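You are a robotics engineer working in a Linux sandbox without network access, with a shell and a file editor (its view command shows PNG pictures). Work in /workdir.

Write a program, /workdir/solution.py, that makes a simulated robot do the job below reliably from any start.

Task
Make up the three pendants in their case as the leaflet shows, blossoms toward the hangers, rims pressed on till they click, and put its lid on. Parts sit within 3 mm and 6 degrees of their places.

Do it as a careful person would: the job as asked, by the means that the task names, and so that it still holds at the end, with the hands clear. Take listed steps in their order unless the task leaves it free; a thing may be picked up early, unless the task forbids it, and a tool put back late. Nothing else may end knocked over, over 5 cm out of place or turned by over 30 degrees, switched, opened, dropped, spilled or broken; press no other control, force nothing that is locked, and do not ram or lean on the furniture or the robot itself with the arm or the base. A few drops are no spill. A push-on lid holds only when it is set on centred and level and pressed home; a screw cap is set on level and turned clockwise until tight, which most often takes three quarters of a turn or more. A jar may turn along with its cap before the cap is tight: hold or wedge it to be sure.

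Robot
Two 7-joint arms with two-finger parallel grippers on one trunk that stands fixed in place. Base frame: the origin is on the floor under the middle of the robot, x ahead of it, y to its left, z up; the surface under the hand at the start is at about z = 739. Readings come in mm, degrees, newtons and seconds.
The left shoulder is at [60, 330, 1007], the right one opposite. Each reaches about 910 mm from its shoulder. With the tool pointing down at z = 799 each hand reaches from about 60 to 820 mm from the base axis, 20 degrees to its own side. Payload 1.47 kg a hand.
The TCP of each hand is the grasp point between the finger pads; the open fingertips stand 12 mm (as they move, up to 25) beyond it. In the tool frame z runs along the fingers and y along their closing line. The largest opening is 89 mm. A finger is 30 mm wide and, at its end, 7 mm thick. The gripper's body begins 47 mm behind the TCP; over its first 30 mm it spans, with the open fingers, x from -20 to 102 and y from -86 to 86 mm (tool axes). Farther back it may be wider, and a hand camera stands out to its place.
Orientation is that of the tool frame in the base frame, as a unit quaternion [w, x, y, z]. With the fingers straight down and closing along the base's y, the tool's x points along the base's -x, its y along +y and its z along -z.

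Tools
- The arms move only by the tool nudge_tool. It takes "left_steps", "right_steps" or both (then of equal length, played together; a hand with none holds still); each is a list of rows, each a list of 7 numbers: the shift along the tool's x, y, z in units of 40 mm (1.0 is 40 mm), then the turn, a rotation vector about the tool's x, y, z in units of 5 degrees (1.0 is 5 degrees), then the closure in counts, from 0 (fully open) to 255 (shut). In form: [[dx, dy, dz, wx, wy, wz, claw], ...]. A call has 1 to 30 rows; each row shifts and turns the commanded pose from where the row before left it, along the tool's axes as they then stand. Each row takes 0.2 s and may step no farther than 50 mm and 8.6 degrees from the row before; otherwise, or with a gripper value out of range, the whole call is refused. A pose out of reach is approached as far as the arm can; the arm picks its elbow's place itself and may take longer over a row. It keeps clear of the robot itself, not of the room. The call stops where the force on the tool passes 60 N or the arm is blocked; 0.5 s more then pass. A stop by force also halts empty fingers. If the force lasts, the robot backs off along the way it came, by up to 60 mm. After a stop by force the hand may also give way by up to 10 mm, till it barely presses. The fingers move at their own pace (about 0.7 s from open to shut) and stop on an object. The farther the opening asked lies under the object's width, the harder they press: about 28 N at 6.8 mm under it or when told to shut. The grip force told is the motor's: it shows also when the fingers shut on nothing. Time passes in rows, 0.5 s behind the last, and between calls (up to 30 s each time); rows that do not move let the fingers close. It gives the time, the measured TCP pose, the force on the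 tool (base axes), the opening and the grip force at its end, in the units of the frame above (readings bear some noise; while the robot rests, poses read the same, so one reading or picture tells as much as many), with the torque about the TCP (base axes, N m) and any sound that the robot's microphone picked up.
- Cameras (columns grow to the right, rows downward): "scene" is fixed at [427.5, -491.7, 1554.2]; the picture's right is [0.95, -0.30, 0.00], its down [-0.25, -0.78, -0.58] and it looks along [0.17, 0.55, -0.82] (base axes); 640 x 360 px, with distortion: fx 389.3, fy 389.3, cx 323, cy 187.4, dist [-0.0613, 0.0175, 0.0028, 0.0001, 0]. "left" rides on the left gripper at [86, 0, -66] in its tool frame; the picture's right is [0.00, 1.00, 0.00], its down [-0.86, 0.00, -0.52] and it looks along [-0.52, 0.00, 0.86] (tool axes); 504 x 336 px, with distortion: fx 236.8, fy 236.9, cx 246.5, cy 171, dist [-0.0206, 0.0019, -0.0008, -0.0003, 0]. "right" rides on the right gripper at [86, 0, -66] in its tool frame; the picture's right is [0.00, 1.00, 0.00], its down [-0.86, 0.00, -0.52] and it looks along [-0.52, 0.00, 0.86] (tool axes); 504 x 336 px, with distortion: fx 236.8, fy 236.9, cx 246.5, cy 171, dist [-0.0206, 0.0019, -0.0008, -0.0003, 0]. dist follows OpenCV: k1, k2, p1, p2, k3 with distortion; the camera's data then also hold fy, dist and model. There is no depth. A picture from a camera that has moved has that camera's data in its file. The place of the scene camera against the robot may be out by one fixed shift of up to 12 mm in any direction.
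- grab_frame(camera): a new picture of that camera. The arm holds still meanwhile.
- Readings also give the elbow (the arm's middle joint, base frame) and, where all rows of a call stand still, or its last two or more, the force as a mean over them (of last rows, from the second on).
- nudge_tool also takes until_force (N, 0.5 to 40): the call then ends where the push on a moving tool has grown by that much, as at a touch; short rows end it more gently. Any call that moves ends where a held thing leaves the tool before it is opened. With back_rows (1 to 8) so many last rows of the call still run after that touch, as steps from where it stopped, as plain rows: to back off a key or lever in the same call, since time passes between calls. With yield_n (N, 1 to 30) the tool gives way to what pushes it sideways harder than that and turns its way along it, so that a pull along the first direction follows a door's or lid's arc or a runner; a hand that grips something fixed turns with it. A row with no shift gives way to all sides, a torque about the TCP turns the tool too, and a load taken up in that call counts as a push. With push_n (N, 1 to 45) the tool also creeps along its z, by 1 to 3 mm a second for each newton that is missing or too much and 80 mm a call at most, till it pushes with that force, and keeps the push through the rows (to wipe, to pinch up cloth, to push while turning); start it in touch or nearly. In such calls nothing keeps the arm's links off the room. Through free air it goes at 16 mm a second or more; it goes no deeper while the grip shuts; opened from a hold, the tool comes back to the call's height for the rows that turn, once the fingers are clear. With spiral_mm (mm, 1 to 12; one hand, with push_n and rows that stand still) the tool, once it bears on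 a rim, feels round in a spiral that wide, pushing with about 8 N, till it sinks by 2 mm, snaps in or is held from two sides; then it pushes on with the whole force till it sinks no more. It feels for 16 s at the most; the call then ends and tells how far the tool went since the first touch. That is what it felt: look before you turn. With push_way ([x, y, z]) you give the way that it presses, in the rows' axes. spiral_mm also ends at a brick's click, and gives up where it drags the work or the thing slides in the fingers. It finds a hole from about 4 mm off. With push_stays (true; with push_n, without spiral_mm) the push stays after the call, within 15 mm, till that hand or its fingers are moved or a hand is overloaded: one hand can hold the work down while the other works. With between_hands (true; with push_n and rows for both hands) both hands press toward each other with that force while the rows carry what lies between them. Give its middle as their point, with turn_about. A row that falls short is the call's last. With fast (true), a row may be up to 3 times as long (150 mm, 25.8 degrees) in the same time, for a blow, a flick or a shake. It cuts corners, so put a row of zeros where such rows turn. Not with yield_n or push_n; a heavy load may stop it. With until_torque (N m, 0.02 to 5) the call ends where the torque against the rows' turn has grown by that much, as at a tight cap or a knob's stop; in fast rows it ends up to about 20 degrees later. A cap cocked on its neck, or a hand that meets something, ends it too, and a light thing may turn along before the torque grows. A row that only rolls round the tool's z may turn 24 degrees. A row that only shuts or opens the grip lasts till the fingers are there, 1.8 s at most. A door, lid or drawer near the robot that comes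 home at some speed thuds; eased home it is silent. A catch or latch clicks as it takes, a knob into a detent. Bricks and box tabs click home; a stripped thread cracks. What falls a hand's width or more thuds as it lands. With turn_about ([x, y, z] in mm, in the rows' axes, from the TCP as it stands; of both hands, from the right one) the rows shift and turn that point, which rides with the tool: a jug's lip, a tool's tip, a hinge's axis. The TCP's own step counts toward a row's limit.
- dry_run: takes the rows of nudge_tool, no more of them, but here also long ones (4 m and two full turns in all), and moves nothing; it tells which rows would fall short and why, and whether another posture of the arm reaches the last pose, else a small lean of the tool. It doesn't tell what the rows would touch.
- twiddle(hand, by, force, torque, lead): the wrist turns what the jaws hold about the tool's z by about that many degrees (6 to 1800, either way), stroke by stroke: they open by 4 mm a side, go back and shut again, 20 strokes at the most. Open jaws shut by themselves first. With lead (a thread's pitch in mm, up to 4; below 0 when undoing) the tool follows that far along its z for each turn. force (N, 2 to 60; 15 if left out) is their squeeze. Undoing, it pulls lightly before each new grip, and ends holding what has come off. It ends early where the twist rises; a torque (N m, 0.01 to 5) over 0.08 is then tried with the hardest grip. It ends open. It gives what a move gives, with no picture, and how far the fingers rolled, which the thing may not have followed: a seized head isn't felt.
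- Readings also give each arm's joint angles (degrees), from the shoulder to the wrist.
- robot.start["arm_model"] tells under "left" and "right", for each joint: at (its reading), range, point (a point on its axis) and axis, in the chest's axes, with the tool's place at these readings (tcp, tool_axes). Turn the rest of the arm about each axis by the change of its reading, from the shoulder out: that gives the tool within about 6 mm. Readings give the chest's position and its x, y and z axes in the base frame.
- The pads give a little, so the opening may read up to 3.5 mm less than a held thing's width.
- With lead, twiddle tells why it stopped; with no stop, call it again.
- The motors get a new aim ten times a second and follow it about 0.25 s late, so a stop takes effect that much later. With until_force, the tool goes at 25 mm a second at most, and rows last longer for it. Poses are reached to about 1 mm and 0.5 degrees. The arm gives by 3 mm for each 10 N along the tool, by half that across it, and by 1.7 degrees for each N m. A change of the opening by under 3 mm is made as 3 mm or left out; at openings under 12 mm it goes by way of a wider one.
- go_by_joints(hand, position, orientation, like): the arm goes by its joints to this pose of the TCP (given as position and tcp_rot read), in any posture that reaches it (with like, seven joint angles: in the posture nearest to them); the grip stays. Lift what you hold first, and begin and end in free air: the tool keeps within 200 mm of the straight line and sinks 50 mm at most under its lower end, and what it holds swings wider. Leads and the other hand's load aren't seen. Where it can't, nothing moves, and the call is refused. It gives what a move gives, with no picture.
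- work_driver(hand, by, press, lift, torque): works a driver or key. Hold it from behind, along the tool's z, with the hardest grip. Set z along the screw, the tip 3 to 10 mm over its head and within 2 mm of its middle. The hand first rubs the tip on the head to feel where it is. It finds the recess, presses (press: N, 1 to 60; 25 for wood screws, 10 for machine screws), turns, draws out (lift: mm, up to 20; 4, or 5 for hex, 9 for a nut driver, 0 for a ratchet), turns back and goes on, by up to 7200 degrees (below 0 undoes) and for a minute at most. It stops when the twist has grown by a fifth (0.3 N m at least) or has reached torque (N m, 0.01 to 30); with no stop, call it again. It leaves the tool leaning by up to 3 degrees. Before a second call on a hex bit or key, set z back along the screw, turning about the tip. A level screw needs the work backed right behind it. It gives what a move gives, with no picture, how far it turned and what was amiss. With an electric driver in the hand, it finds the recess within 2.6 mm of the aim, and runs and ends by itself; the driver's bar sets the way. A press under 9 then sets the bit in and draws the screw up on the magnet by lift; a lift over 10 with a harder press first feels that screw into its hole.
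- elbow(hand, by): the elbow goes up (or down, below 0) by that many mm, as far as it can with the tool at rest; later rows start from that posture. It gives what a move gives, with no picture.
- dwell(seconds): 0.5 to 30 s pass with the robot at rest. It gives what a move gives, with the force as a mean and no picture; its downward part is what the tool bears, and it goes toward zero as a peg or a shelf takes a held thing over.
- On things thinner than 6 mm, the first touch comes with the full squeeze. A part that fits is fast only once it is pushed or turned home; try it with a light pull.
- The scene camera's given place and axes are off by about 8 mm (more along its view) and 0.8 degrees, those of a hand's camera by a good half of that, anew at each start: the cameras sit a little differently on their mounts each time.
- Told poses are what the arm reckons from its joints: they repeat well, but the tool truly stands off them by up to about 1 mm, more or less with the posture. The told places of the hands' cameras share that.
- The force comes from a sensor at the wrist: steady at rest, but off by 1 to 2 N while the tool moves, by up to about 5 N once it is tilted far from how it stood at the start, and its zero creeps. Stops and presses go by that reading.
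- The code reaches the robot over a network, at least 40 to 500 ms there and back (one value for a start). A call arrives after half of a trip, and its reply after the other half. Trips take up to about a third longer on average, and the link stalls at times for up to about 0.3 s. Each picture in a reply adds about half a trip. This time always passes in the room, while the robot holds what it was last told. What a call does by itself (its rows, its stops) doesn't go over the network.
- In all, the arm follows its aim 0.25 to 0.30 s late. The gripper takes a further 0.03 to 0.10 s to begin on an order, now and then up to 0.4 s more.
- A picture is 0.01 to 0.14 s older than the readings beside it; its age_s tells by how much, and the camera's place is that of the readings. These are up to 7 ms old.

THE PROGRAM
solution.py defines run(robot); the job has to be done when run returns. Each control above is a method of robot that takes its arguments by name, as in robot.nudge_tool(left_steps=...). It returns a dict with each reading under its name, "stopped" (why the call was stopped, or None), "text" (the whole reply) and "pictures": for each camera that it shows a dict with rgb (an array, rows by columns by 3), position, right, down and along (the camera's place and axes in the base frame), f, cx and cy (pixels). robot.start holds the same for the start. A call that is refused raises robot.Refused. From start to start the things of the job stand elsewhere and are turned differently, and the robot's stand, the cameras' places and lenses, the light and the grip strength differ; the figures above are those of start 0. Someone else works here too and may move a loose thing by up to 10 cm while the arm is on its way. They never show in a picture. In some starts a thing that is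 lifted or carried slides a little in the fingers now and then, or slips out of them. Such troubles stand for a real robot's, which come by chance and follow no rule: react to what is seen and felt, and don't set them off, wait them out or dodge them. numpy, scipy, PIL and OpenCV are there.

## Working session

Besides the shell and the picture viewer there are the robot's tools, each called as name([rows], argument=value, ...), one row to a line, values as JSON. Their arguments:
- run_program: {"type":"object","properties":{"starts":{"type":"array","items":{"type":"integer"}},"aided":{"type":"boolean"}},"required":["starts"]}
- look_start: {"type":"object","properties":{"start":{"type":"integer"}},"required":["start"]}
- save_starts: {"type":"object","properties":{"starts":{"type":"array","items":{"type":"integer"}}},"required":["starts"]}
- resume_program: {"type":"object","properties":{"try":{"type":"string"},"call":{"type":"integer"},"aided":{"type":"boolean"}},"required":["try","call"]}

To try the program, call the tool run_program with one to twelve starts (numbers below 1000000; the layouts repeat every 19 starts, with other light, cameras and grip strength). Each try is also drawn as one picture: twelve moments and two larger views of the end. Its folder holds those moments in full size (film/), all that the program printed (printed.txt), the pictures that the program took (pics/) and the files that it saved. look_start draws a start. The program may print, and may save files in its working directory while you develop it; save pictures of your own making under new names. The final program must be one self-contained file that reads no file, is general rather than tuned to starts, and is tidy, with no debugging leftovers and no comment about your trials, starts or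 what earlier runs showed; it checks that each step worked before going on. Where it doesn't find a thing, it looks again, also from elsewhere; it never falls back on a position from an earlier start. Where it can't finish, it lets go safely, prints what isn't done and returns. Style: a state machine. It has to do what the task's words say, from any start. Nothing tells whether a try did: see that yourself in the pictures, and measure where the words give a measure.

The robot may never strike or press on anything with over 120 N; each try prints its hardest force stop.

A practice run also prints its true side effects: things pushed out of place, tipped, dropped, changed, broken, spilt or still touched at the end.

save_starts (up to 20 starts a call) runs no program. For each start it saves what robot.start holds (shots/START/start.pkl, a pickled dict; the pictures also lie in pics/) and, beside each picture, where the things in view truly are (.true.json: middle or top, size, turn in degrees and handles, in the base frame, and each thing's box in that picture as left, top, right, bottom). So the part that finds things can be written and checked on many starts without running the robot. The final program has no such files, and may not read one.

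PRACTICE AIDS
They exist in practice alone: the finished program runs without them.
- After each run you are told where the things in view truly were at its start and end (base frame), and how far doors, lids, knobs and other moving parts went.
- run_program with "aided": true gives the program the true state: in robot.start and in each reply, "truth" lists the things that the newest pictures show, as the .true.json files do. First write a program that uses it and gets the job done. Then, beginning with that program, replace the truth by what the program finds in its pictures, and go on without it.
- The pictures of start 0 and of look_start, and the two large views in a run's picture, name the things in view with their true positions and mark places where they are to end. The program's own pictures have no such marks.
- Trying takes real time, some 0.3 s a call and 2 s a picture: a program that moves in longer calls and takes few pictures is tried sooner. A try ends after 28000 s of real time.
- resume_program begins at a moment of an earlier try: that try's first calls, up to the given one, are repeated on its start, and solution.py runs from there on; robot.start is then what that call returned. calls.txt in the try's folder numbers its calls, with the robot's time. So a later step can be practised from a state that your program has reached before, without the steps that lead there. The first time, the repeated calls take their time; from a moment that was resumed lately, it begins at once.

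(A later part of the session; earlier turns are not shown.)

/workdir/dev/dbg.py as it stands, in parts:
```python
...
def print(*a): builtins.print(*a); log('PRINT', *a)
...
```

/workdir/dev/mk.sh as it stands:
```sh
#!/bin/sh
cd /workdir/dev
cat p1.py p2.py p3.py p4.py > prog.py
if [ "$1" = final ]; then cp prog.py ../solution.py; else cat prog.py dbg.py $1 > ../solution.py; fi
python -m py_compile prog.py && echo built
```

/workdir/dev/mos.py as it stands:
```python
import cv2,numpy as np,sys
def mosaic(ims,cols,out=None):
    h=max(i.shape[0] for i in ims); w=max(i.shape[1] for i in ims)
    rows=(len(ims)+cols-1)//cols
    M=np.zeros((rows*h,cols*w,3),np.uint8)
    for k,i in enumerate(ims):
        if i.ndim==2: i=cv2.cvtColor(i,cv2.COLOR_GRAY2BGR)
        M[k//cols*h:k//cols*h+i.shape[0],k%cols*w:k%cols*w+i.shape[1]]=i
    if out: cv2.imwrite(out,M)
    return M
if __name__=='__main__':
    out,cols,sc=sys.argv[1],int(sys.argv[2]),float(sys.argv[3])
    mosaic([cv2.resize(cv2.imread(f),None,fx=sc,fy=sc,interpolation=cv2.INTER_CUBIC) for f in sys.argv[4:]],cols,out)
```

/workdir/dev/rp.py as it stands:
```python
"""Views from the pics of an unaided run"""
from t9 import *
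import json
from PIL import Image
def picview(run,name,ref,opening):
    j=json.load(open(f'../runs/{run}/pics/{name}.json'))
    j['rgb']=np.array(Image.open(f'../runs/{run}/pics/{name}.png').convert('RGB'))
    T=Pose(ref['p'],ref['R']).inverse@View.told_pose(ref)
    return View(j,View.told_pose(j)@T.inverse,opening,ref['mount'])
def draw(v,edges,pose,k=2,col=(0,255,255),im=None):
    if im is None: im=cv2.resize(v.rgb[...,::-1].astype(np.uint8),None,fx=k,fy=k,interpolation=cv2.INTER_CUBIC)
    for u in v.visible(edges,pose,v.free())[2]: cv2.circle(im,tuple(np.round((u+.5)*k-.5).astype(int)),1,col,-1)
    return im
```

run_program(starts=[413,414,415,416,417,418])

```text
start 413: the program ran to its end; ended at 688 s after 362 calls; force stops 0; side effects: none; picture: runs/037_start413/film.png
truly, at the start (base frame, mm): pendant case middle [592.0, -27.0, 751.0], turned -94.0 degrees; oval brass setting middle [467.0, -7.0, 742.0], turned 132.0 degrees; oval picture glass middle [420.0, -178.0, 744.0], turned 70.0 degrees; round brass setting middle [468.0, -88.0, 742.0], turned -107.0 degrees; round picture glass middle [849.0, 178.0, 744.0], turned -5.0 degrees; square brass setting middle [690.0, 227.0, 742.0], turned 132.0 degrees; square picture glass middle [494.0, 71.0, 744.0], turned 164.0 degrees; glazed case lid middle [753.0, -18.0, 763.0], turned -76.0 degrees; oval bronze rim middle [705.0, -188.0, 743.0], turned -134.0 degrees; round bronze rim middle [628.0, -322.0, 743.0], turned 109.0 degrees; square bronze rim middle [422.0, 180.0, 743.0], turned 176.0 degrees; purple painted pane middle [543.0, -455.0, 788.0], turned -96.0 degrees; blue painted pane middle [583.0, -459.0, 788.0], turned -96.0 degrees; red painted pane middle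 [624.0, -464.0, 788.0], turned -96.0 degrees; pane rack middle [604.0, -462.0, 751.0], turned -96.0 degrees
truly, at the end (base frame, mm): pendant case middle [583.0, -137.0, 751.0], turned -92.0 degrees; oval brass setting middle [586.0, -67.0, 764.0], turned -92.0 degrees; oval picture glass middle [580.0, -67.0, 770.0], turned -92.0 degrees; round brass setting middle [583.0, -137.0, 764.0], turned -93.0 degrees; round picture glass middle [576.0, -137.0, 770.0], turned -94.0 degrees; square brass setting middle [581.0, -206.0, 764.0], turned -92.0 degrees; square picture glass middle [574.0, -206.0, 770.0], turned -92.0 degrees; glazed case lid middle [584.0, -138.0, 778.0], turned -92.0 degrees; purple painted pane middle [543.0, -455.0, 788.0], turned -96.0 degrees; blue painted pane middle [583.0, -459.0, 788.0], turned -96.0 degrees; red painted pane middle [624.0, -464.0, 788.0], turned -96.0 degrees; pane rack middle [604.0, -462.0, 751.0], turned -96.0 degrees; lantern base middle [590.0, -626.0, 800.0], turned -96.0 degrees; yellow painted pane middle [664.0, -468.0, 788.0], turned -96.0 degrees; brown carton back bottom flap middle [609.0, 675.0, 749.0], turned to 0.0 degrees (shut 90.0, open 0.0); grooved post middle [586.0, -767.0, 793.0], turned -96.0 degrees
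truly, parts that move: brown carton right bottom flap turns from 90 (shut) to 0 (open) degrees: -0 at the start, -0 to -0 on the way, -0 at the end; brown carton right wall turns from 90 (shut) to 0 (open) degrees: 2 at the start, 2 to 2 on the way, 2 at the end; brown carton right top flap turns from 90 (shut) to 0 (open) degrees: -0 at the start, -0 to -0 on the way, -0 at the end; brown carton back bottom flap turns from 90 (shut) to 0 (open) degrees: 0 at the start, 0 to 0 on the way, 0 at the end
check: the square setting does not seem to sit in its place
The pendants are made up and the lid is on.

start 414: the program ran to its end; ended at 518 s after 282 calls; force stops 0; side effects: none; picture: runs/037_start414/film.png
truly, at the start (base frame, mm): pendant case middle [580.0, -11.0, 755.0], turned -80.0 degrees; oval brass setting middle [375.0, 82.0, 747.0], turned -154.0 degrees; oval picture glass middle [716.0, -301.0, 748.0], turned -86.0 degrees; round brass setting middle [457.0, 62.0, 747.0], turned -152.0 degrees; round picture glass middle [600.0, 208.0, 748.0], turned -50.0 degrees; square brass setting middle [689.0, 230.0, 747.0], turned 150.0 degrees; square picture glass middle [485.0, -80.0, 748.0], turned -83.0 degrees; glazed case lid middle [749.0, 47.0, 767.0], turned -79.0 degrees; oval bronze rim middle [622.0, -266.0, 747.0], turned -168.0 degrees; round bronze rim middle [703.0, -193.0, 747.0], turned 78.0 degrees; square bronze rim middle [504.0, 170.0, 747.0], turned -159.0 degrees; purple painted pane middle [594.0, -422.0, 790.0], turned -86.0 degrees; blue painted pane middle [633.0, -419.0, 790.0], turned -86.0 degrees; red painted pane middle [672.0, -416.0, 790.0], turned -86.0 degrees; pane rack middle [653.0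, -418.0, 754.0], turned -86.0 degrees; yellow painted pane middle [711.0, -414.0, 790.0], turned -86.0 degrees
truly, at the end (base frame, mm): pendant case middle [580.0, -11.0, 755.0], turned -80.0 degrees; oval brass setting middle [570.0, 58.0, 768.0], turned -80.0 degrees; oval picture glass middle [564.0, 57.0, 774.0], turned -81.0 degrees; round brass setting middle [581.0, -11.0, 768.0], turned -80.0 degrees; round picture glass middle [574.0, -12.0, 774.0], turned -80.0 degrees; square brass setting middle [592.0, -80.0, 768.0], turned -81.0 degrees; square picture glass middle [586.0, -81.0, 774.0], turned -80.0 degrees; glazed case lid middle [581.0, -10.0, 783.0], turned -80.0 degrees; oval bronze rim middle [564.0, 57.0, 774.0], turned 99.0 degrees; round bronze rim middle [574.0, -12.0, 774.0], turned 88.0 degrees; square bronze rim middle [586.0, -81.0, 774.0], turned -171.0 degrees; purple painted pane middle [594.0, -422.0, 790.0], turned -86.0 degrees; brown carton back bottom flap middle [455.0, 701.0, 753.0], turned to 0.0 degrees (shut 90.0, open 0.0); red tape gun middle [592.0, 497.0, 771.0], turned 9.0 degrees; blue painted pane middle [633.0, -419.0, 790.0], turned -86.0 degrees; brown carton back wall middle [543.0, 707.0, 753.0], turned to 178.0 degrees (shut 90.0, open 0.0)
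truly, parts that move: brown carton right bottom flap turns from 90 (shut) to 0 (open) degrees: -0 at the start, -0 to -0 on the way, -0 at the end; brown carton back bottom flap turns from 90 (shut) to 0 (open) degrees: 0 at the start, 0 to 0 on the way, 0 at the end; brown carton right wall turns from 90 (shut) to 0 (open) degrees: 2 at the start, 2 to 2 on the way, 2 at the end; brown carton right top flap turns from 90 (shut) to 0 (open) degrees: -0 at the start, -0 to -0 on the way, -0 at the end; brown carton back wall turns from 90 (shut) to 0 (open) degrees: 178 at the start, 178 to 178 on the way, 178 at the end; brown carton back top flap turns from 90 (shut) to 0 (open) degrees: 0 at the start, 0 to 0 on the way, 0 at the end
The pendants are made up and the lid is on.

start 415: the program ran to its end; ended at 505 s after 288 calls; force stops 0; side effects: none; picture: runs/037_start415/film.png
truly, at the start (base frame, mm): pendant case middle [480.0, -144.0, 755.0], turned -130.0 degrees; oval brass setting middle [613.0, 101.0, 746.0], turned -143.0 degrees; oval picture glass middle [582.0, -353.0, 748.0], turned -62.0 degrees; round brass setting middle [316.0, -206.0, 746.0], turned 61.0 degrees; round picture glass middle [713.0, -210.0, 748.0], turned -106.0 degrees; square brass setting middle [521.0, 149.0, 746.0], turned 150.0 degrees; square picture glass middle [458.0, 69.0, 748.0], turned 62.0 degrees; glazed case lid middle [733.0, -28.0, 766.0], turned 88.0 degrees; oval bronze rim middle [641.0, -256.0, 747.0], turned -86.0 degrees; round bronze rim middle [488.0, -379.0, 747.0], turned 20.0 degrees; square bronze rim middle [699.0, 175.0, 747.0], turned -167.0 degrees; brown carton back bottom flap middle [481.0, 569.0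, 753.0], turned to 0.0 degrees (shut 90.0, open 0.0); brown carton back wall middle [570.0, 568.0, 753.0], turned to 178.0 degrees (shut 90.0, open 0.0); brown carton front bottom flap middle [483.0, 719.0, 744.0], turned to 0.0 degrees (shut 90.0, open 0.0); brown carton back top flap middle [658.0, 566.0, 753.0], turned to 0.0 degrees (shut 90.0, open 0.0); brown carton left bottom flap middle [487.0, 749.0, 750.0], turned to 0.0 degrees (shut 90.0, open 0.0)
truly, at the end (base frame, mm): pendant case middle [480.0, -144.0, 755.0], turned -130.0 degrees; oval brass setting middle [525.0, -91.0, 768.0], turned -131.0 degrees; oval picture glass middle [521.0, -87.0, 774.0], turned -131.0 degrees; round brass setting middle [479.0, -144.0, 768.0], turned -130.0 degrees; round picture glass middle [474.0, -140.0, 774.0], turned -129.0 degrees; square brass setting middle [436.0, -198.0, 768.0], turned -131.0 degrees; square picture glass middle [431.0, -194.0, 774.0], turned -131.0 degrees; glazed case lid middle [480.0, -143.0, 782.0], turned 50.0 degrees; oval bronze rim middle [521.0, -86.0, 774.0], turned -130.0 degrees; round bronze rim middle [474.0, -140.0, 774.0], turned 40.0 degrees; square bronze rim middle [431.0, -193.0, 774.0], turned -131.0 degrees; purple painted pane middle [525.0, -562.0, 790.0], turned -91.0 degrees; brown carton back bottom flap middle [481.0, 569.0, 753.0], turned to 0.0 degrees (shut 90.0, open 0.0); blue painted pane middle [565.0, -563.0, 790.0], turned -91.0 degrees; brown carton back wall middle [570.0, 568.0, 753.0], turned to 178.0 degrees (shut 90.0, open 0.0); red painted pane middle [605.0, -563.0, 790.0], turned -91.0 degrees
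truly, parts that move: brown carton back bottom flap turns from 90 (shut) to 0 (open) degrees: 0 at the start, 0 to 0 on the way, 0 at the end; brown carton back wall turns from 90 (shut) to 0 (open) degrees: 178 at the start, 178 to 178 on the way, 178 at the end; brown carton front bottom flap turns from 90 (shut) to 0 (open) degrees: 0 at the start, 0 to 0 on the way, 0 at the end; brown carton back top flap turns from 90 (shut) to 0 (open) degrees: 0 at the start, 0 to 0 on the way, 0 at the end; brown carton left bottom flap turns from 90 (shut) to 0 (open) degrees: 0 at the start, 0 to 0 on the way, 0 at the end; brown carton right bottom flap turns from 90 (shut) to 0 (open) degrees: -0 at the start, -0 to -0 on the way, -0 at the end; brown carton right wall turns from 90 (shut) to 0 (open) degrees: 2 at the start, 2 to 2 on the way, 2 at the end; brown carton right top flap turns from 90 (shut) to 0 (open) degrees: -0 at the start, -0 to -0 on the way, -0 at the end
The pendants are made up and the lid is on.

start 416: the program ran to its end; ended at 625 s after 328 calls; force stops 0; side effects: none; picture: runs/037_start416/film.png
truly, at the start (base frame, mm): pendant case middle [567.0, -2.0, 754.0], turned -81.0 degrees; oval brass setting middle [582.0, 202.0, 745.0], turned -142.0 degrees; oval picture glass middle [443.0, -25.0, 747.0], turned 87.0 degrees; round brass setting middle [434.0, -144.0, 745.0], turned 146.0 degrees; round picture glass middle [335.0, 7.0, 747.0], turned 179.0 degrees; square brass setting middle [399.0, 127.0, 745.0], turned -36.0 degrees; square picture glass middle [715.0, 291.0, 747.0], turned 125.0 degrees; glazed case lid middle [711.0, -57.0, 765.0], turned 95.0 degrees; oval bronze rim middle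 [493.0, -312.0, 746.0], turned -83.0 degrees; round bronze rim middle [612.0, -330.0, 746.0], turned -86.0 degrees; square bronze rim middle [708.0, 172.0, 746.0], turned 84.0 degrees; purple painted pane middle [596.0, -478.0, 790.0], turned -84.0 degrees
truly, at the end (base frame, mm): pendant case middle [567.0, -2.0, 754.0], turned -81.0 degrees; oval brass setting middle [557.0, 66.0, 767.0], turned -82.0 degrees; oval picture glass middle [551.0, 65.0, 772.0], turned -81.0 degrees; round brass setting middle [567.0, -2.0, 767.0], turned -81.0 degrees; round picture glass middle [560.0, -3.0, 772.0], turned -81.0 degrees; square brass setting middle [578.0, -69.0, 767.0], turned -82.0 degrees; square picture glass middle [572.0, -69.0, 772.0], turned -82.0 degrees; glazed case lid middle [567.0, -2.0, 780.0], turned 99.0 degrees; oval bronze rim middle [551.0, 65.0, 772.0], turned -82.0 degrees; round bronze rim middle [561.0, -3.0, 772.0], turned -48.0 degrees; square bronze rim middle [572.0, -70.0, 772.0], turned 8.0 degrees; brown carton right bottom flap middle [422.0, 610.0, 745.0], turned to -0.0 degrees (shut 90.0, open 0.0); brown carton back bottom flap middle [415.0, 639.0, 752.0], turned to 0.0 degrees (shut 90.0, open 0.0); purple painted pane middle [596.0, -478.0, 790.0], turned -84.0 degrees; brown carton right wall middle [507.0, 619.0, 745.0], turned to 2.0 degrees (shut 90.0, open 0.0); red tape gun middle [560.0, 441.0, 770.0], turned 11.0 degrees
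truly, parts that move: brown carton right bottom flap turns from 90 (shut) to 0 (open) degrees: -0 at the start, -0 to -0 on the way, -0 at the end; brown carton back bottom flap turns from 90 (shut) to 0 (open) degrees: 0 at the start, 0 to 0 on the way, 0 at the end; brown carton right wall turns from 90 (shut) to 0 (open) degrees: 2 at the start, 2 to 2 on the way, 2 at the end; brown carton back wall turns from 90 (shut) to 0 (open) degrees: 178 at the start, 178 to 178 on the way, 178 at the end; brown carton right top flap turns from 90 (shut) to 0 (open) degrees: -0 at the start, -0 to -0 on the way, -0 at the end; brown carton back top flap turns from 90 (shut) to 0 (open) degrees: 0 at the start, 0 to 0 on the way, 0 at the end
aim: something slipped out of the right hand
insert: something slipped out of the left hand
pick: the fingers did not close on the square rim
The pendants are made up and the lid is on.

start 417: the program ran to its end; ended at 644 s after 315 calls; force stops 0; side effects: none; picture: runs/037_start417/film.png
truly, at the start (base frame, mm): pendant case middle [644.0, 131.0, 757.0], turned -87.0 degrees; oval brass setting middle [548.0, 358.0, 748.0], turned -56.0 degrees; oval picture glass middle [676.0, -53.0, 750.0], turned 157.0 degrees; round brass setting middle [402.0, -25.0, 748.0], turned 141.0 degrees; round picture glass middle [533.0, 107.0, 750.0], turned 123.0 degrees; square brass setting middle [819.0, 308.0, 748.0], turned 41.0 degrees; square picture glass middle [500.0, 211.0, 750.0], turned 163.0 degrees; glazed case lid middle [787.0, 130.0, 767.0], turned -94.0 degrees; oval bronze rim middle [522.0, -199.0, 749.0], turned 101.0 degrees; round bronze rim middle [531.0, 7.0, 749.0], turned 85.0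 degrees; square bronze rim middle [728.0, 289.0, 749.0], turned -34.0 degrees; purple painted pane middle [602.0, -303.0, 792.0], turned -92.0 degrees; blue painted pane middle [641.0, -305.0, 792.0], turned -92.0 degrees
truly, at the end (base frame, mm): pendant case middle [644.0, 131.0, 757.0], turned -87.0 degrees; oval brass setting middle [642.0, 197.0, 769.0], turned -88.0 degrees; oval picture glass middle [636.0, 197.0, 774.0], turned -89.0 degrees; round brass setting middle [644.0, 132.0, 769.0], turned -88.0 degrees; round picture glass middle [638.0, 132.0, 774.0], turned -87.0 degrees; square brass setting middle [648.0, 66.0, 769.0], turned -87.0 degrees; square picture glass middle [642.0, 66.0, 774.0], turned -87.0 degrees; glazed case lid middle [645.0, 131.0, 782.0], turned -88.0 degrees; oval bronze rim middle [636.0, 197.0, 774.0], turned 91.0 degrees; round bronze rim middle [638.0, 131.0, 774.0], turned 86.0 degrees; square bronze rim middle [642.0, 65.0, 774.0], turned 3.0 degrees; purple painted pane middle [602.0, -303.0, 792.0], turned -92.0 degrees; lantern base middle [660.0, -470.0, 806.0], turned -92.0 degrees; blue painted pane middle [641.0, -305.0, 792.0], turned -92.0 degrees; grooved post middle [665.0, -610.0, 803.0], turned -92.0 degrees; red painted pane middle [680.0, -306.0, 792.0], turned -92.0 degrees
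The pendants are made up and the lid is on.

start 418: the program ran to its end; ended at 623 s after 303 calls; force stops 0; side effects: none; picture: runs/037_start418/film.png
truly, at the start (base frame, mm): pendant case middle [591.0, 15.0, 751.0], turned -89.0 degrees; oval brass setting middle [484.0, 47.0, 743.0], turned -98.0 degrees; oval picture glass middle [553.0, -183.0, 744.0], turned -114.0 degrees; round brass setting middle [456.0, -110.0, 743.0], turned 94.0 degrees; round picture glass middle [439.0, 236.0, 744.0], turned -178.0 degrees; square brass setting middle [634.0, 244.0, 743.0], turned -83.0 degrees; square picture glass middle [496.0, 261.0, 744.0], turned -100.0 degrees; glazed case lid middle [710.0, 13.0, 762.0], turned -84.0 degrees; oval bronze rim middle [728.0, -224.0, 743.0], turned 156.0 degrees; round bronze rim middle [486.0, -266.0, 743.0], turned -9.0 degrees; square bronze rim middle [699.0, 164.0, 743.0], turned -107.0 degrees; purple painted pane middle [580.0, -404.0, 786.0], turned -86.0 degrees; blue painted pane middle [619.0, -401.0, 786.0], turned -86.0 degrees; red painted pane middle [658.0, -399.0, 786.0], turned -86.0 degrees; red tape gun middle [582.0, 516.0, 768.0], turned 9.0 degrees; pane rack middle [639.0, -400.0, 751.0], turned -86.0 degrees
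truly, at the end (base frame, mm): pendant case middle [588.0, 12.0, 751.0], turned -89.0 degrees; oval brass setting middle [588.0, 79.0, 764.0], turned -89.0 degrees; oval picture glass middle [582.0, 78.0, 769.0], turned -89.0 degrees; round brass setting middle [588.0, 13.0, 764.0], turned -89.0 degrees; round picture glass middle [582.0, 13.0, 769.0], turned -90.0 degrees; square brass setting middle [589.0, -54.0, 764.0], turned -90.0 degrees; square picture glass middle [584.0, -53.0, 769.0], turned -90.0 degrees; glazed case lid middle [589.0, 13.0, 777.0], turned -89.0 degrees; oval bronze rim middle [582.0, 78.0, 769.0], turned 91.0 degrees; round bronze rim middle [582.0, 13.0, 769.0], turned 22.0 degrees; square bronze rim middle [583.0, -54.0, 769.0], turned 180.0 degrees; purple painted pane middle [580.0, -404.0, 786.0], turned -86.0 degrees; brown carton right bottom flap middle [452.0, 690.0, 743.0], turned to -0.0 degrees (shut 90.0, open 0.0); red tape gun middle [582.0, 516.0, 768.0], turned 9.0 degrees; blue painted pane middle [619.0, -401.0, 786.0], turned -86.0 degrees; brown carton back bottom flap middle [446.0, 720.0, 750.0], turned to 0.0 degrees (shut 90.0, open 0.0)
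truly, parts that move: brown carton right wall turns from 90 (shut) to 0 (open) degrees: 2 at the start, 2 to 2 on the way, 2 at the end; brown carton back wall turns from 90 (shut) to 0 (open) degrees: 178 at the start, 178 to 178 on the way, 178 at the end; brown carton right top flap turns from 90 (shut) to 0 (open) degrees: -0 at the start, -0 to -0 on the way, -0 at the end; brown carton right bottom flap turns from 90 (shut) to 0 (open) degrees: -0 at the start, -0 to -0 on the way, -0 at the end; brown carton back bottom flap turns from 90 (shut) to 0 (open) degrees: 0 at the start, 0 to 0 on the way, 0 at the end
The pendants are made up and the lid is on.
```

View /workdir/runs/037_start413/film.png

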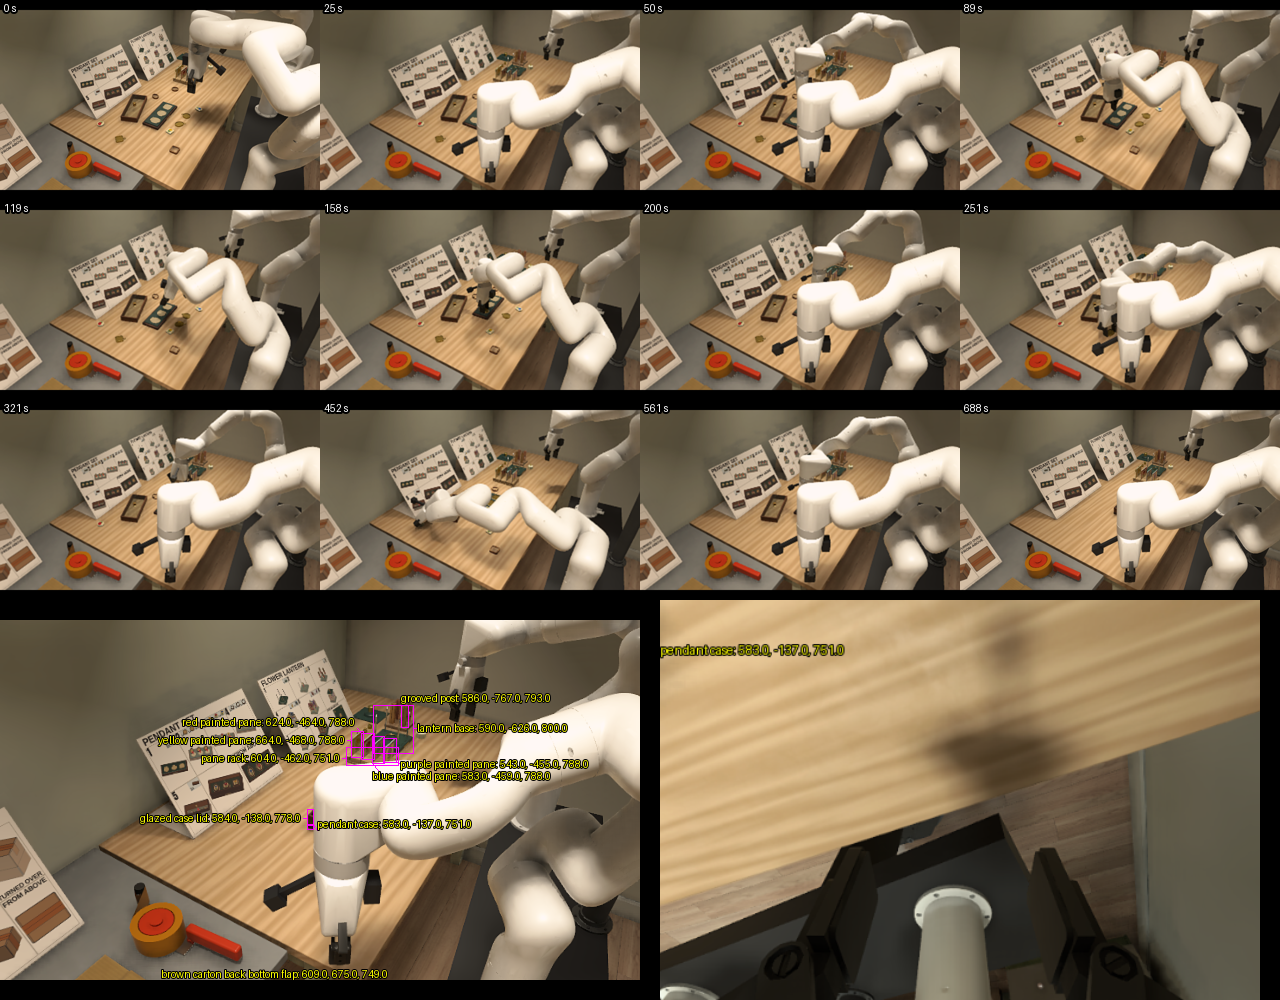

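```bash
cd /workdir/dev; cat trk.py; cat pv.py; ls ../runs/037_start413/pics | grep png | wc -l; head -c 1500 ../runs/037_start413/calls.txt
```

```text
"""Track the case through the pictures of an unaided run (uncalibrated camera)."""
import sys,glob,json
from rp import *
run=sys.argv[1]; c=Pose.level([float(x) for x in sys.argv[2:5]],float(sys.argv[5]))
S=load('031_start203'); ref={h:dict([s for s in S if s['hand']==h][-1],mount=np.zeros(6)) for h in('left','right')}
for f in sorted(glob.glob(f'../runs/{run}/pics/*_[lr]*.png'),key=lambda f:int(f.split('/')[-1].split('_')[0])):
    n=f.split('/')[-1][:-4]
    try: v=picview(run,n,ref[n.split('_')[1]],40)
    except Exception as e: continue
    if length((v.camera.p-c.p))>260: continue
    s,p=sight_case(c,v,12)
    if s>0.4: print(n,round(s,2),p.p.round(1),round(p.yaw,1),'tool',v.tool.p.round())
"""Contact sheet of an unaided run's hand pictures: run first last step"""
import sys,glob,json,cv2,numpy as np
from mos import mosaic
run=sys.argv[1]; a,b,st=map(int,sys.argv[2:5])
F=sorted(glob.glob(f'../runs/{run}/pics/*_[lr]*.png'),key=lambda f:int(f.split('/')[-1].split('_')[0]))
print(len(F)); ims=[]
for i in range(a,min(b,len(F)),st):
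    im=cv2.resize(cv2.imread(F[i]),(300,200),interpolation=cv2.INTER_AREA); j=json.load(open(F[i][:-4]+'.json'))
    cv2.putText(im,f"{i} {F[i].split('/')[-1][:-4]} {np.round(j['position']).astype(int)}",(2,195),0,0.45,(0,255,255),1); ims.append(im)
mosaic(ims,6,'/workdir/view/a.png')
106
1 3.7 s go_by_joints
2 7.5 s go_by_joints
3 9.5 s nudge_tool
4 9.7 s grab_frame
5 11.9 s nudge_tool
6 12.1 s grab_frame
7 14.2 s nudge_tool
8 14.4 s grab_frame
9 16.8 s nudge_tool
10 16.9 s grab_frame
11 19.1 s nudge_tool
12 19.3 s grab_frame
13 21.4 s nudge_tool
14 21.6 s grab_frame
15 22.9 s nudge_tool
16 24.9 s go_by_joints
17 27.0 s nudge_tool
18 27.2 s grab_frame
19 29.4 s nudge_tool
20 29.5 s grab_frame
21 31.7 s nudge_tool
22 31.8 s grab_frame
23 34.2 s nudge_tool
24 34.4 s grab_frame
25 36.5 s nudge_tool
26 36.7 s grab_frame
27 38.9 s nudge_tool
28 39.0 s grab_frame
29 44.7 s nudge_tool
30 44.9 s grab_frame
31 47.1 s nudge_tool
32 47.2 s grab_frame
33 49.7 s nudge_tool
34 49.8 s grab_frame
35 52.5 s nudge_tool
36 52.7 s grab_frame
37 56.6 s nudge_tool
38 56.7 s grab_frame
39 60.4 s nudge_tool
40 60.5 s grab_frame
41 63.0 s nudge_tool
42 63.2 s grab_frame
43 70.3 s nudge_tool
44 70.5 s grab_frame
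45 74.3 s nudge_tool
46 74.5 s grab_frame
47 77.1 s nudge_tool
48 77.3 s grab_frame
49 79.8 s nudge_tool
50 82.5 s go_by_joints
51 86.6 s nudge_tool
52 86.8 s grab_frame
53 89.0 s nudge_tool
54 89.2 s grab_frame
55 91.6 s nudge_tool
56 91.7 s grab_frame
57 94.5 s nudge_tool
58 94.7 s grab_frame
59 98.6 s nudge_tool
60 98.7 s grab_frame
61 102.3 s nudge_tool
62 102.5 s grab_frame
63 105.0 s nudge_tool
64 105.1 s grab_frame
65 112.3 s nudge_tool
66 112.5 s grab_frame
67 116.4 s nudge_tool
68 116.7 s grab_frame
69 119.4 s nudge_tool
70 119.5 s grab_frame
71 132.3 s nudge_tool
72 
```

```bash
cd /workdir/dev; echo OLD; python3 trk.py 037_start413 592 -27 738 -94 | tail -8; echo NEW; python3 trk.py 037_start413 586 -131 738 -93; python3 pv.py 037_start413 82 106 1
```

```text
OLD
075_left 0.63 [597.5 -27.6 748.1] -93.3 tool [572. -36. 832.]
078_left 0.51 [595.5 -23.  748.1] -93.4 tool [594. -50. 832.]
080_left 0.56 [595.8 -19.2 746.2] -93.3 tool [597.  -4. 839.]
083_left 0.58 [590.2 -28.1 750.8] -93.5 tool [598.  19. 851.]
085_left 0.61 [587.8 -26.9 748. ] -93.3 tool [618. -14. 832.]
088_left 0.7 [584.4 -28.4 745.8] -93.2 tool [577. -34. 838.]
125_right 0.4 [586.9 -45.3 751.9] -92.7 tool [462. -86. 785.]
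191_right 0.41 [587.  -26.5 744.7] -92.0 tool [ 583. -209.  830.]
NEW
083_left 0.43 [ 584.9 -114.   751. ] -93.5 tool [598.  19. 851.]
091_left 0.52 [ 577.7 -119.2  746.9] -92.5 tool [498.  19. 813.]
101_left 0.56 [ 589.6 -120.2  748.3] -92.3 tool [545.  45. 819.]
103_left 0.66 [ 588.6 -123.2  748.2] -92.3 tool [536. -51. 819.]
111_left 0.62 [ 589.6 -122.1  748.7] -92.2 tool [550. -20. 819.]
113_left 0.65 [ 588.5 -124.5  747.9] -92.3 tool [548. -84. 820.]
125_right 0.44 [ 582.7 -125.9  745. ] -92.7 tool [462. -86. 785.]
127_right 0.58 [ 585.7 -122.9  742.8] -92.6 tool [ 533. -121.  817.]
135_right 0.61 [ 586.5 -121.5  743.3] -92.7 tool [548. -89. 819.]
138_right 0.56 [ 586.1 -123.8  743.1] -92.7 tool [ 544. -152.  820.]
168_right 0.58 [ 585.8 -125.4  742.9] -92.7 tool [ 530. -190.  818.]
178_right 0.53 [ 585.2 -137.9  743.1] -92.4 tool [ 545. -161.  819.]
180_right 0.49 [ 585.1 -140.3  742.9] -92.3 tool [ 541. -224.  821.]
184_right 0.53 [ 583.2 -140.7  743.2] -92.2 tool [ 577. -174.  830.]
187_right 0.53 [ 585.3 -139.4  743.9] -92.3 tool [ 558. -189.  830.]
189_right 0.6 [ 584.9 -137.3  744. ] -92.3 tool [ 565. -207.  830.]
191_right 0.57 [ 582.8 -137.   744.4] -92.3 tool [ 583. -209.  830.]
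196_right 0.6 [ 583.6 -137.9  744. ] -92.3 tool [ 576. -244.  822.]
216_right 0.48 [ 578.9 -140.9  744.2] -92.2 tool [ 489. -316.  830.]
228_right 0.57 [ 584.7 -139.3  742.8] -92.3 tool [ 528. -205.  818.]
235_right 0.54 [ 585.  -138.   743.1] -92.3 tool [ 542. -174.  819.]
237_right 0.53 [ 584.5 -141.   742.1] -91.7 tool [ 540. -237.  819.]
240_right 0.57 [ 575.7 -136.9  742.8] -92.2 tool [ 452. -189.  812.]
248_right 0.61 [ 585.1 -133.8  743.1] -92.2 tool [535. -65. 818.]
256_right 0.57 [ 585.5 -132.6  743.4] -92.1 tool [547. -35. 819.]
258_right 0.58 [ 585.4 -135.   743.1] -92.2 tool [547. -99. 820.]
284_left 0.53 [ 582.9 -141.6  747.6] -91.9 tool [556. -95. 819.]
291_left 0.51 [ 584.3 -141.6  748. ] -91.9 tool [589. -92. 819.]
293_left 0.61 [ 581.8 -142.1  747.2] -91.9 tool [ 533. -122.  819.]
306_right 0.59 [ 583.5 -138.1  743.8] -92.3 tool [ 574. -253.  819.]
314_right 0.61 [ 582.1 -137.6  744. ] -92.2 tool [ 541. -239.  819.]
316_right 0.63 [ 584.8 -137.8  743.8] -92.4 tool [ 605. -242.  819.]
326_right 0.6 [ 585.  -134.2  743.2] -92.3 tool [536. -66. 818.]
334_right 0.52 [ 585.5 -132.6  743.7] -92.1 tool [548. -35. 820.]
336_right 0.54 [ 585.3 -135.5  743.4] -92.2 tool [546. -99. 820.]
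339_right 0.59 [ 584.7 -135.   743.1] -92.3 tool [ 535. -120.  820.]
341_right 0.48 [ 585.4 -137.4  743. ] -92.3 tool [ 556. -180.  819.]
343_right 0.54 [ 553.8 -100.5  713.3] -92.8 tool [ 594. -321.  812.]
352_right 0.56 [ 584.5 -136.2  743. ] -92.2 tool [ 537. -159.  818.]
359_right 0.56 [ 584.6 -134.9  743.2] -92.2 tool [ 533. -124.  819.]
361_right 0.43 [ 585.5 -136.9  743.1] -92.4 tool [ 562. -180.  820.]
372_right 0.57 [ 584.7 -139.5  743.2] -92.3 tool [ 529. -205.  819.]
379_right 0.48 [ 585.1 -138.   743. ] -92.3 tool [ 543. -173.  820.]
381_right 0.47 [ 570.7 -126.6  721.2] -92.1 tool [ 541. -237.  820.]
384_right 0.54 [ 585.  -135.   743.2] -92.2 tool [ 536. -120.  820.]
386_right 0.45 [ 585.7 -137.3  742.9] -92.3 tool [ 558. -180.  819.]
397_right 0.5 [ 583.4 -137.1  744.6] -92.3 tool [ 503. -156.  851.]
407_right 0.42 [ 583.1 -135.4  765.3] -91.5 tool [ 583. -171.  855.]
105
```

View /workdir/view/a.png

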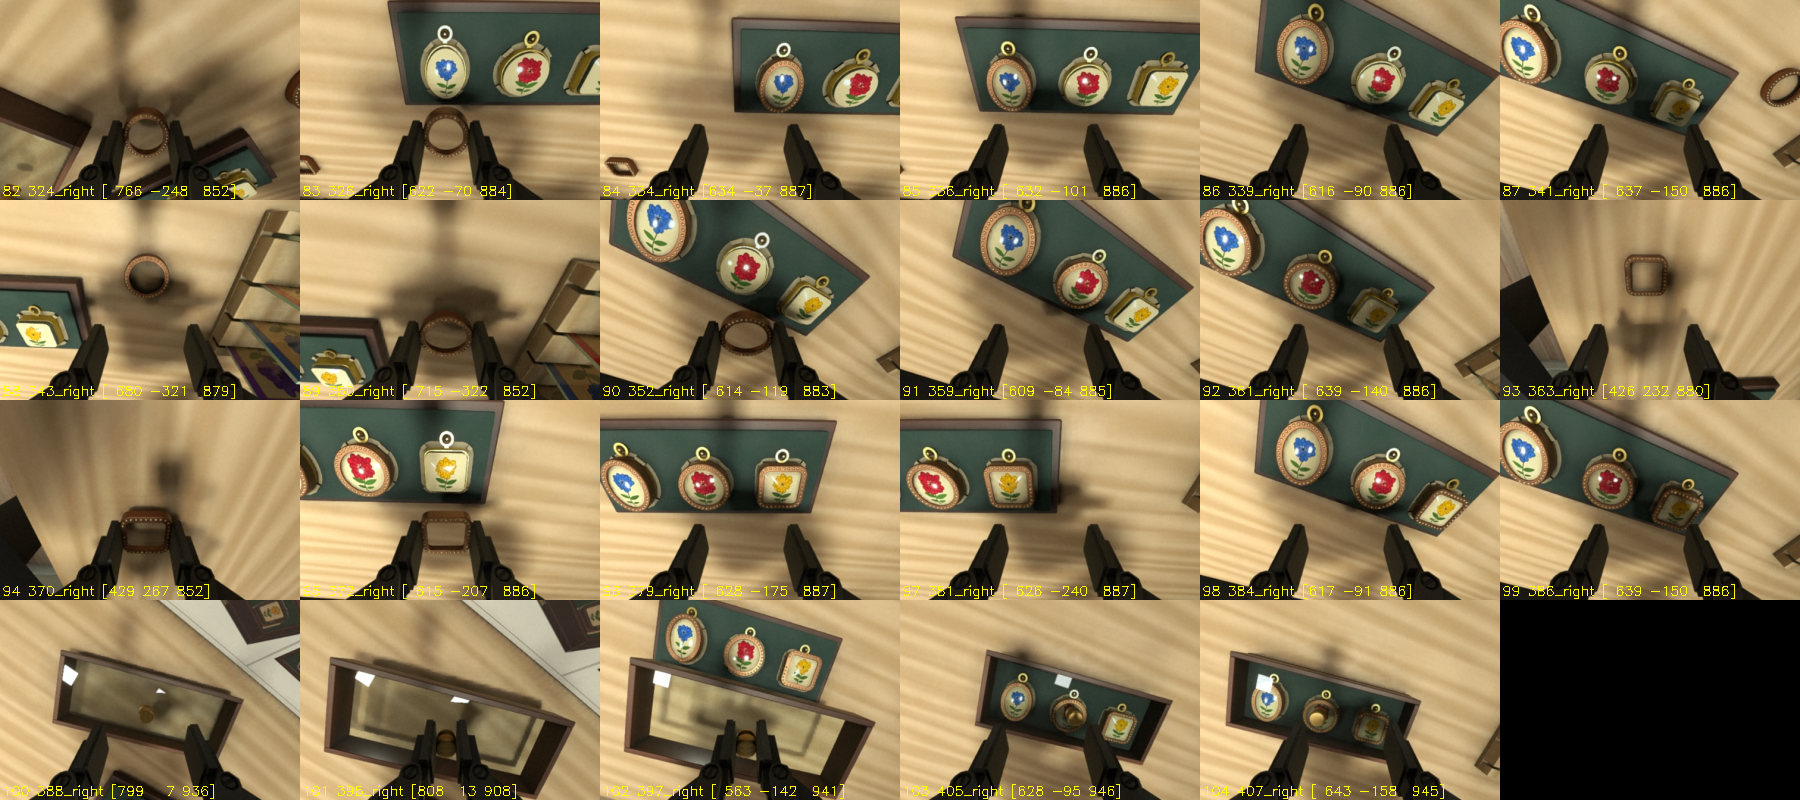

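```bash
cd /workdir/dev; ls ../runs/037_start413/pics | grep png | sort -n | cat -n | sed -n 42,62p | tr '\n' ' '; python3 pv.py 037_start413 42 60 1; sed -n 118,160p ../runs/037_start413/calls.txt | tr '\n' ';'
```

```text
    42	118_right.png     43	125_right.png     44	127_right.png     45	135_right.png     46	138_right.png     47	143_left.png     48	159_right.png     49	166_right.png     50	168_right.png     51	178_right.png     52	180_right.png     53	184_right.png     54	187_right.png     55	189_right.png     56	191_right.png     57	196_right.png     58	209_right.png     59	211_right.png     60	213_right.png     61	216_right.png     62	219_right.png 105
118 218.4 s nudge_tool;119 219.7 s nudge_tool;120 221.5 s nudge_tool;121 223.2 s nudge_tool;122 228.2 s nudge_tool;123 229.4 s nudge_tool;124 233.6 s nudge_tool;125 235.0 s nudge_tool;126 236.5 s nudge_tool;127 238.3 s nudge_tool;128 240.3 s go_by_joints;129 244.8 s nudge_tool;130 244.9 s grab_frame;131 247.1 s nudge_tool;132 251.2 s nudge_tool;133 252.4 s nudge_tool;134 254.0 s nudge_tool;135 255.7 s nudge_tool;136 255.8 s grab_frame;137 259.7 s nudge_tool;138 259.9 s grab_frame;139 262.6 s nudge_tool;140 264.4 s nudge_tool;141 266.2 s nudge_tool;142 283.3 s nudge_tool;143 285.0 s nudge_tool;144 286.5 s nudge_tool;145 288.0 s nudge_tool;146 288.1 s grab_frame;147 289.7 s nudge_tool;148 289.9 s grab_frame;149 291.5 s nudge_tool;150 293.0 s nudge_tool;151 297.3 s nudge_tool;152 297.5 s grab_frame;153 301.4 s nudge_tool;154 301.6 s grab_frame;155 305.2 s nudge_tool;156 305.4 s grab_frame;157 308.8 s nudge_tool;158 308.9 s grab_frame;159 313.9 s nudge_tool;160 316.4 s go_by_joints;
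```

View /workdir/view/a.png

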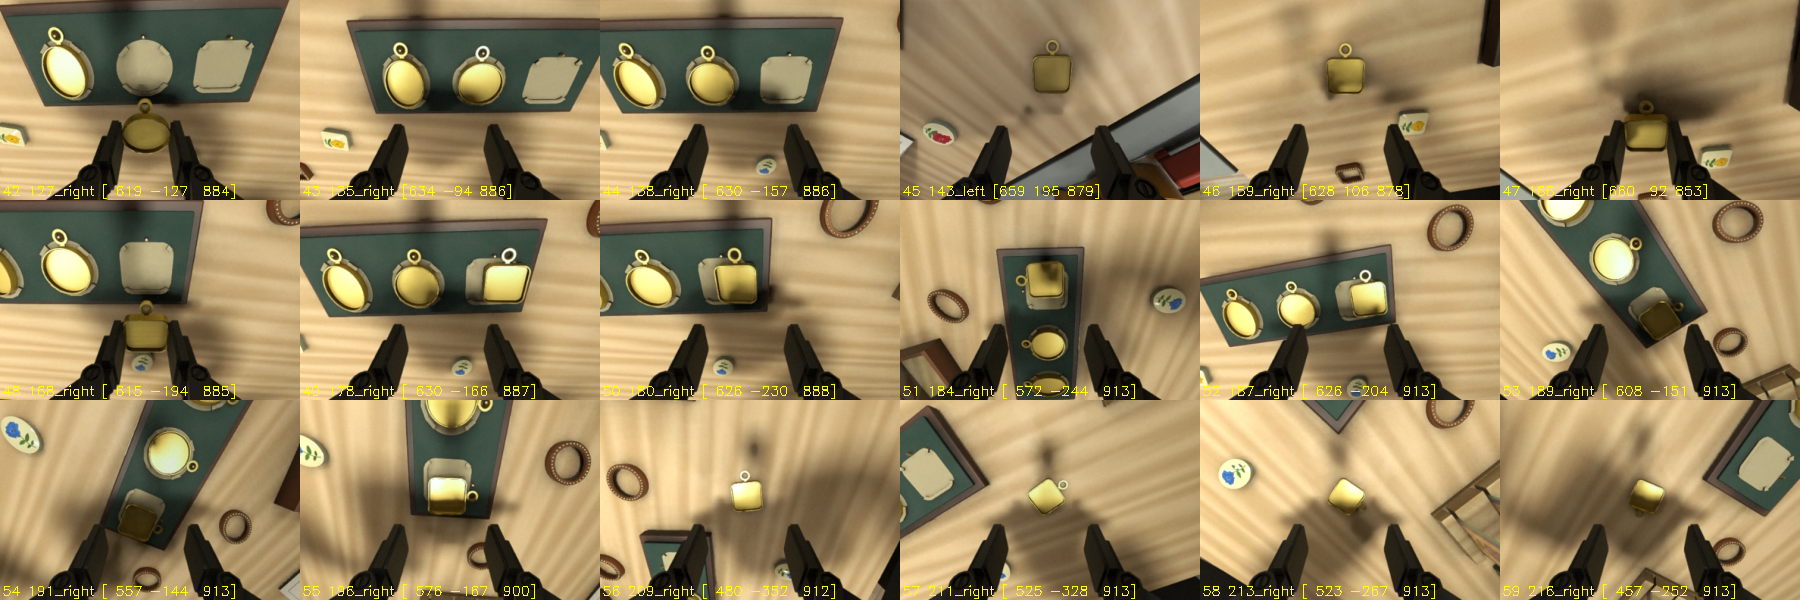

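```bash
cd /workdir; cp solution.py dev/final_v3.py; md5sum solution.py; cat > solution.py <<'EOF'
import numpy as np
from scipy.spatial.transform import Rotation
def run(robot):
    s = robot.start
    print(s["text"][:900])
    p = np.array(s["right_position"]); w,x,y,z = s["right_tcp_rot"]
    R = Rotation.from_quat([x,y,z,w]).as_matrix()
    sh = np.array([60,-330,1007.])
    d = p-sh; reach=np.hypot(*d[:2]); drop=-d[2]
    way = np.array([-drop*d[0]/reach,-drop*d[1]/reach,-reach])/np.hypot(drop,reach)
    r = robot.nudge_tool(right_steps=[[0,0,0,0,0,0,255]]*6, push_n=10, push_way=(R.T@way).tolist(), spiral_mm=2.5)
    print(r["text"][:1500])
EOF
```

```text
b690263d9ef981c7fc51fd6728aa9ac2  solution.py
```

resume_program(try="037_start413", call=141)

```text
start 413: the program ran to its end; ended at 283 s after 1 calls; force stops 0; side effects: pd setting square is still touched; picture: runs/038_start413/film.png
truly, at the start (base frame, mm): pendant case middle [592.0, -27.0, 751.0], turned -94.0 degrees; oval brass setting middle [467.0, -7.0, 742.0], turned 132.0 degrees; oval picture glass middle [420.0, -178.0, 744.0], turned 70.0 degrees; round brass setting middle [468.0, -88.0, 742.0], turned -107.0 degrees; round picture glass middle [849.0, 178.0, 744.0], turned -5.0 degrees; square brass setting middle [690.0, 227.0, 742.0], turned 132.0 degrees; square picture glass middle [494.0, 71.0, 744.0], turned 164.0 degrees; glazed case lid middle [753.0, -18.0, 763.0], turned -76.0 degrees; oval bronze rim middle [705.0, -188.0, 743.0], turned -134.0 degrees; round bronze rim middle [628.0, -322.0, 743.0], turned 109.0 degrees; square bronze rim middle [422.0, 180.0, 743.0], turned 176.0 degrees; purple painted pane middle [543.0, -455.0,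 788.0], turned -96.0 degrees; blue painted pane middle [583.0, -459.0, 788.0], turned -96.0 degrees; red painted pane middle [624.0, -464.0, 788.0], turned -96.0 degrees; pane rack middle [604.0, -462.0, 751.0], turned -96.0 degrees
truly, at the end (base frame, mm): pendant case middle [583.0, -137.0, 751.0], turned -92.0 degrees; oval brass setting middle [587.0, -68.0, 764.0], turned -92.0 degrees; oval picture glass middle [420.0, -178.0, 744.0], turned 70.0 degrees; round brass setting middle [584.0, -137.0, 764.0], turned -94.0 degrees; round picture glass middle [849.0, 178.0, 744.0], turned -5.0 degrees; square brass setting middle [579.0, -212.0, 778.0], turned -101.0 degrees; square picture glass middle [494.0, 71.0, 744.0], turned 164.0 degrees; glazed case lid middle [753.0, -18.0, 763.0], turned -76.0 degrees; oval bronze rim middle [705.0, -188.0, 743.0], turned -134.0 degrees; round bronze rim middle [628.0, -322.0, 743.0], turned 109.0 degrees; square bronze rim middle [422.0, 180.0, 743.0], turned 176.0 degrees; purple painted pane middle [543.0, -455.0, 788.0], turned -96.0 degrees; blue painted pane middle [583.0, -459.0, 788.0], turned -96.0 degrees; pane rack middle [604.0, -462.0, 751.0], turned -96.0 degrees; red painted pane middle [624.0, -464.0, 788.0], turned -96.0 degrees; yellow painted pane middle [664.0, -468.0, 788.0], turned -96.0 degrees
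truly, parts that move: brown carton right bottom flap turns from 90 (shut) to 0 (open) degrees: -0 at the start, -0 to -0 on the way, -0 at the end; brown carton right wall turns from 90 (shut) to 0 (open) degrees: 2 at the start, 2 to 2 on the way, 2 at the end; brown carton back bottom flap turns from 90 (shut) to 0 (open) degrees: 0 at the start, 0 to 0 on the way, 0 at the end
clock: 266.2
left_position: [329.6, 470.1, 978.2]
left_tcp_rot: [0.001, 0.972, 0.236, 0.001]
left_wrist_force: [-0.4, 0.1, 0.2]
left_torque: [-0.01, -0.06, 0.0]
left_grip_width: 66.1
left_grip_force: 0.1
left_joint angles: [-26.7, -33.8, -0.7, 145.6, -0.3, 68.2, 0.1]
left_elbow: [-47.0, 277.0, 1280.1]
right_position: [576.3, -188.3, 793.0]
right_tcp_rot: [-0.003, 1.0, -0.021, 0.009]
right_wrist_force: [0.5, 2.3, 5.0]
right_torque: [-0.22, 0.12, -0.01]
right_grip_width: 0.0
right_grip_force: 12.3
right_joint angles: [-16.3, 30.3, 33.8, 113.2, -24.4, 42.5, 34.3]
right_elbow: [246.0, -353.9, 1238.1]
right joints allow a turn about the tool's z of: [190.0, -230.0]
chest position: [-0.1, 0.2, 1006.9]
chest axes: [[1.0, 0.0, -0.0001], [0.0, 1.0, -0.0001], [0.0001, 0.0001, 1.0]]
stopped in row 6 (right hand): the force on the tool changed by as much as was asked; the commanded pose now lies on 
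clock: 283.3
left_position: [329.4, 470.0, 978.4]
left_tcp_rot: [0.001, 0.972, 0.236, 0.001]
left_wrist_force: [-0.5, 0.1, 0.4]
left_mean force: [-0.49, 0.11, 0.36]
left_torque: [-0.02, -0.06, 0.01]
left_grip_width: 66.1
left_grip_force: 0.0
left_joint angles: [-26.7, -33.8, -0.7, 145.5, -0.3, 68.2, 0.1]
left_elbow: [-47.0, 277.0, 1280.1]
right_position: [575.1, -194.9, 791.0]
right_tcp_rot: [0.007, 0.999, -0.041, 0.01]
right_wrist_force: [1.2, 0.7, 8.4]
right_mean force: [0.37, 0.26, 8.0]
right_torque: [-0.1, 0.09, 0.01]
right_grip_width: 0.0
right_grip_force: 22.3
right_joint angles: [-14.1, 29.5, 31.0, 113.5, -23.8, 42.2, 36.1]
right_elbow: [244.9, -348.1, 1239.9]
right joints allow a turn about the tool's z of: [190.0, -230.0]
the right tool went since the first touch: [-0.5, -3.6, -2.2]
chest position: [-0.3, 0.2, 1006.9]
chest axes: [[1.0, 0.0, 0.0001], [0.0, 1.0, -0.0001], [-0.0001, 0.0001, 1.0]]
```

```bash
cd /workdir; cp dev/final_v3.py solution.py; md5sum solution.py; cd dev; grep -n "def insert" -A28 p4.py; cat ed.py; for r in 035_start400 035_start402 035_start405 036_start411 036_start412 035_start404 037_start418 036_start407; do echo $r; awk 'NR>1 && $4=="nudge_tool" && $2-p>7.5 {printf "call %s %.1fs; ", $1, $2-p} {p=$2}' ../runs/$r/calls.txt; echo; done; ./mk.sh
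```

```text
b690263d9ef981c7fc51fd6728aa9ac2  solution.py
383:    def insert(self):
384-        """Lower the thing by feel; if it lands on an edge, feel round until it goes in.
385-
386-        The lid can drag the case along that way, so at first it is rather taken anew.
387-        """
388-        thing, arm = self.thing, self.arm
389-        tool = self.goal.turned(self.plan.turn) @ self.held.inverse
390-        over = tool.raised(self.ENTRY[thing.kind] + 3)
391-
392-        def is_down():
393-            return arm.pose.p[2] < tool.p[2] + self.PROUD[thing.kind]
394-        arm.move(over.at_z(arm.aim.p[2]), over.raised(4), over, step=15.0)
395-        arm.touch(tool.raised(-4))
396-        arm.press(8)
397-        went_in, thing.tries = is_down(), thing.tries + 1
398-        if not went_in and (thing.kind != "lid" or thing.tries > 1):
399-            arm.feel_round()
400-        if thing.kind == "lid":
401-            if not is_down():
402-                raise Setback("the lid did not go down")
403-            arm.press(15)
404-            thing.home = True
405-        elif went_in and not self.is_home():
406-            arm.press(25)
407-        thing.last = self.goal
408-        self.release()
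409-        return State.PRESS if went_in and not self.is_home() else State.CHECK
410-
411-    def press(self):
def rep(f,a,b,n=1):
    s=open(f).read(); assert s.count(a)==n,(f,s.count(a),a[:80]); open(f,'w').write(s.replace(a,b))
def between(f,a,b,new):
    s=open(f).read(); assert s.count(a)==1,(f,s.count(a),a); i=s.index(a); j=s.index(b,i+1) if b else len(s); open(f,'w').write(s[:i]+new+s[j:])
035_start400
call 43 7.6s; call 65 7.7s; call 71 16.0s; call 213 8.7s; 
035_start402
call 43 7.6s; call 71 12.9s; call 113 9.8s; call 137 11.5s; 
035_start405
call 43 7.6s; call 71 14.3s; call 119 8.9s; call 141 14.7s; 
036_start411
call 71 15.3s; call 122 11.9s; 
036_start412
call 71 16.4s; 
035_start404
call 71 18.0s; call 215 11.9s; 
037_start418
call 71 16.3s; call 234 17.6s; 
036_start407
call 71 16.6s; call 139 7.6s; call 190 17.3s; 
built
```

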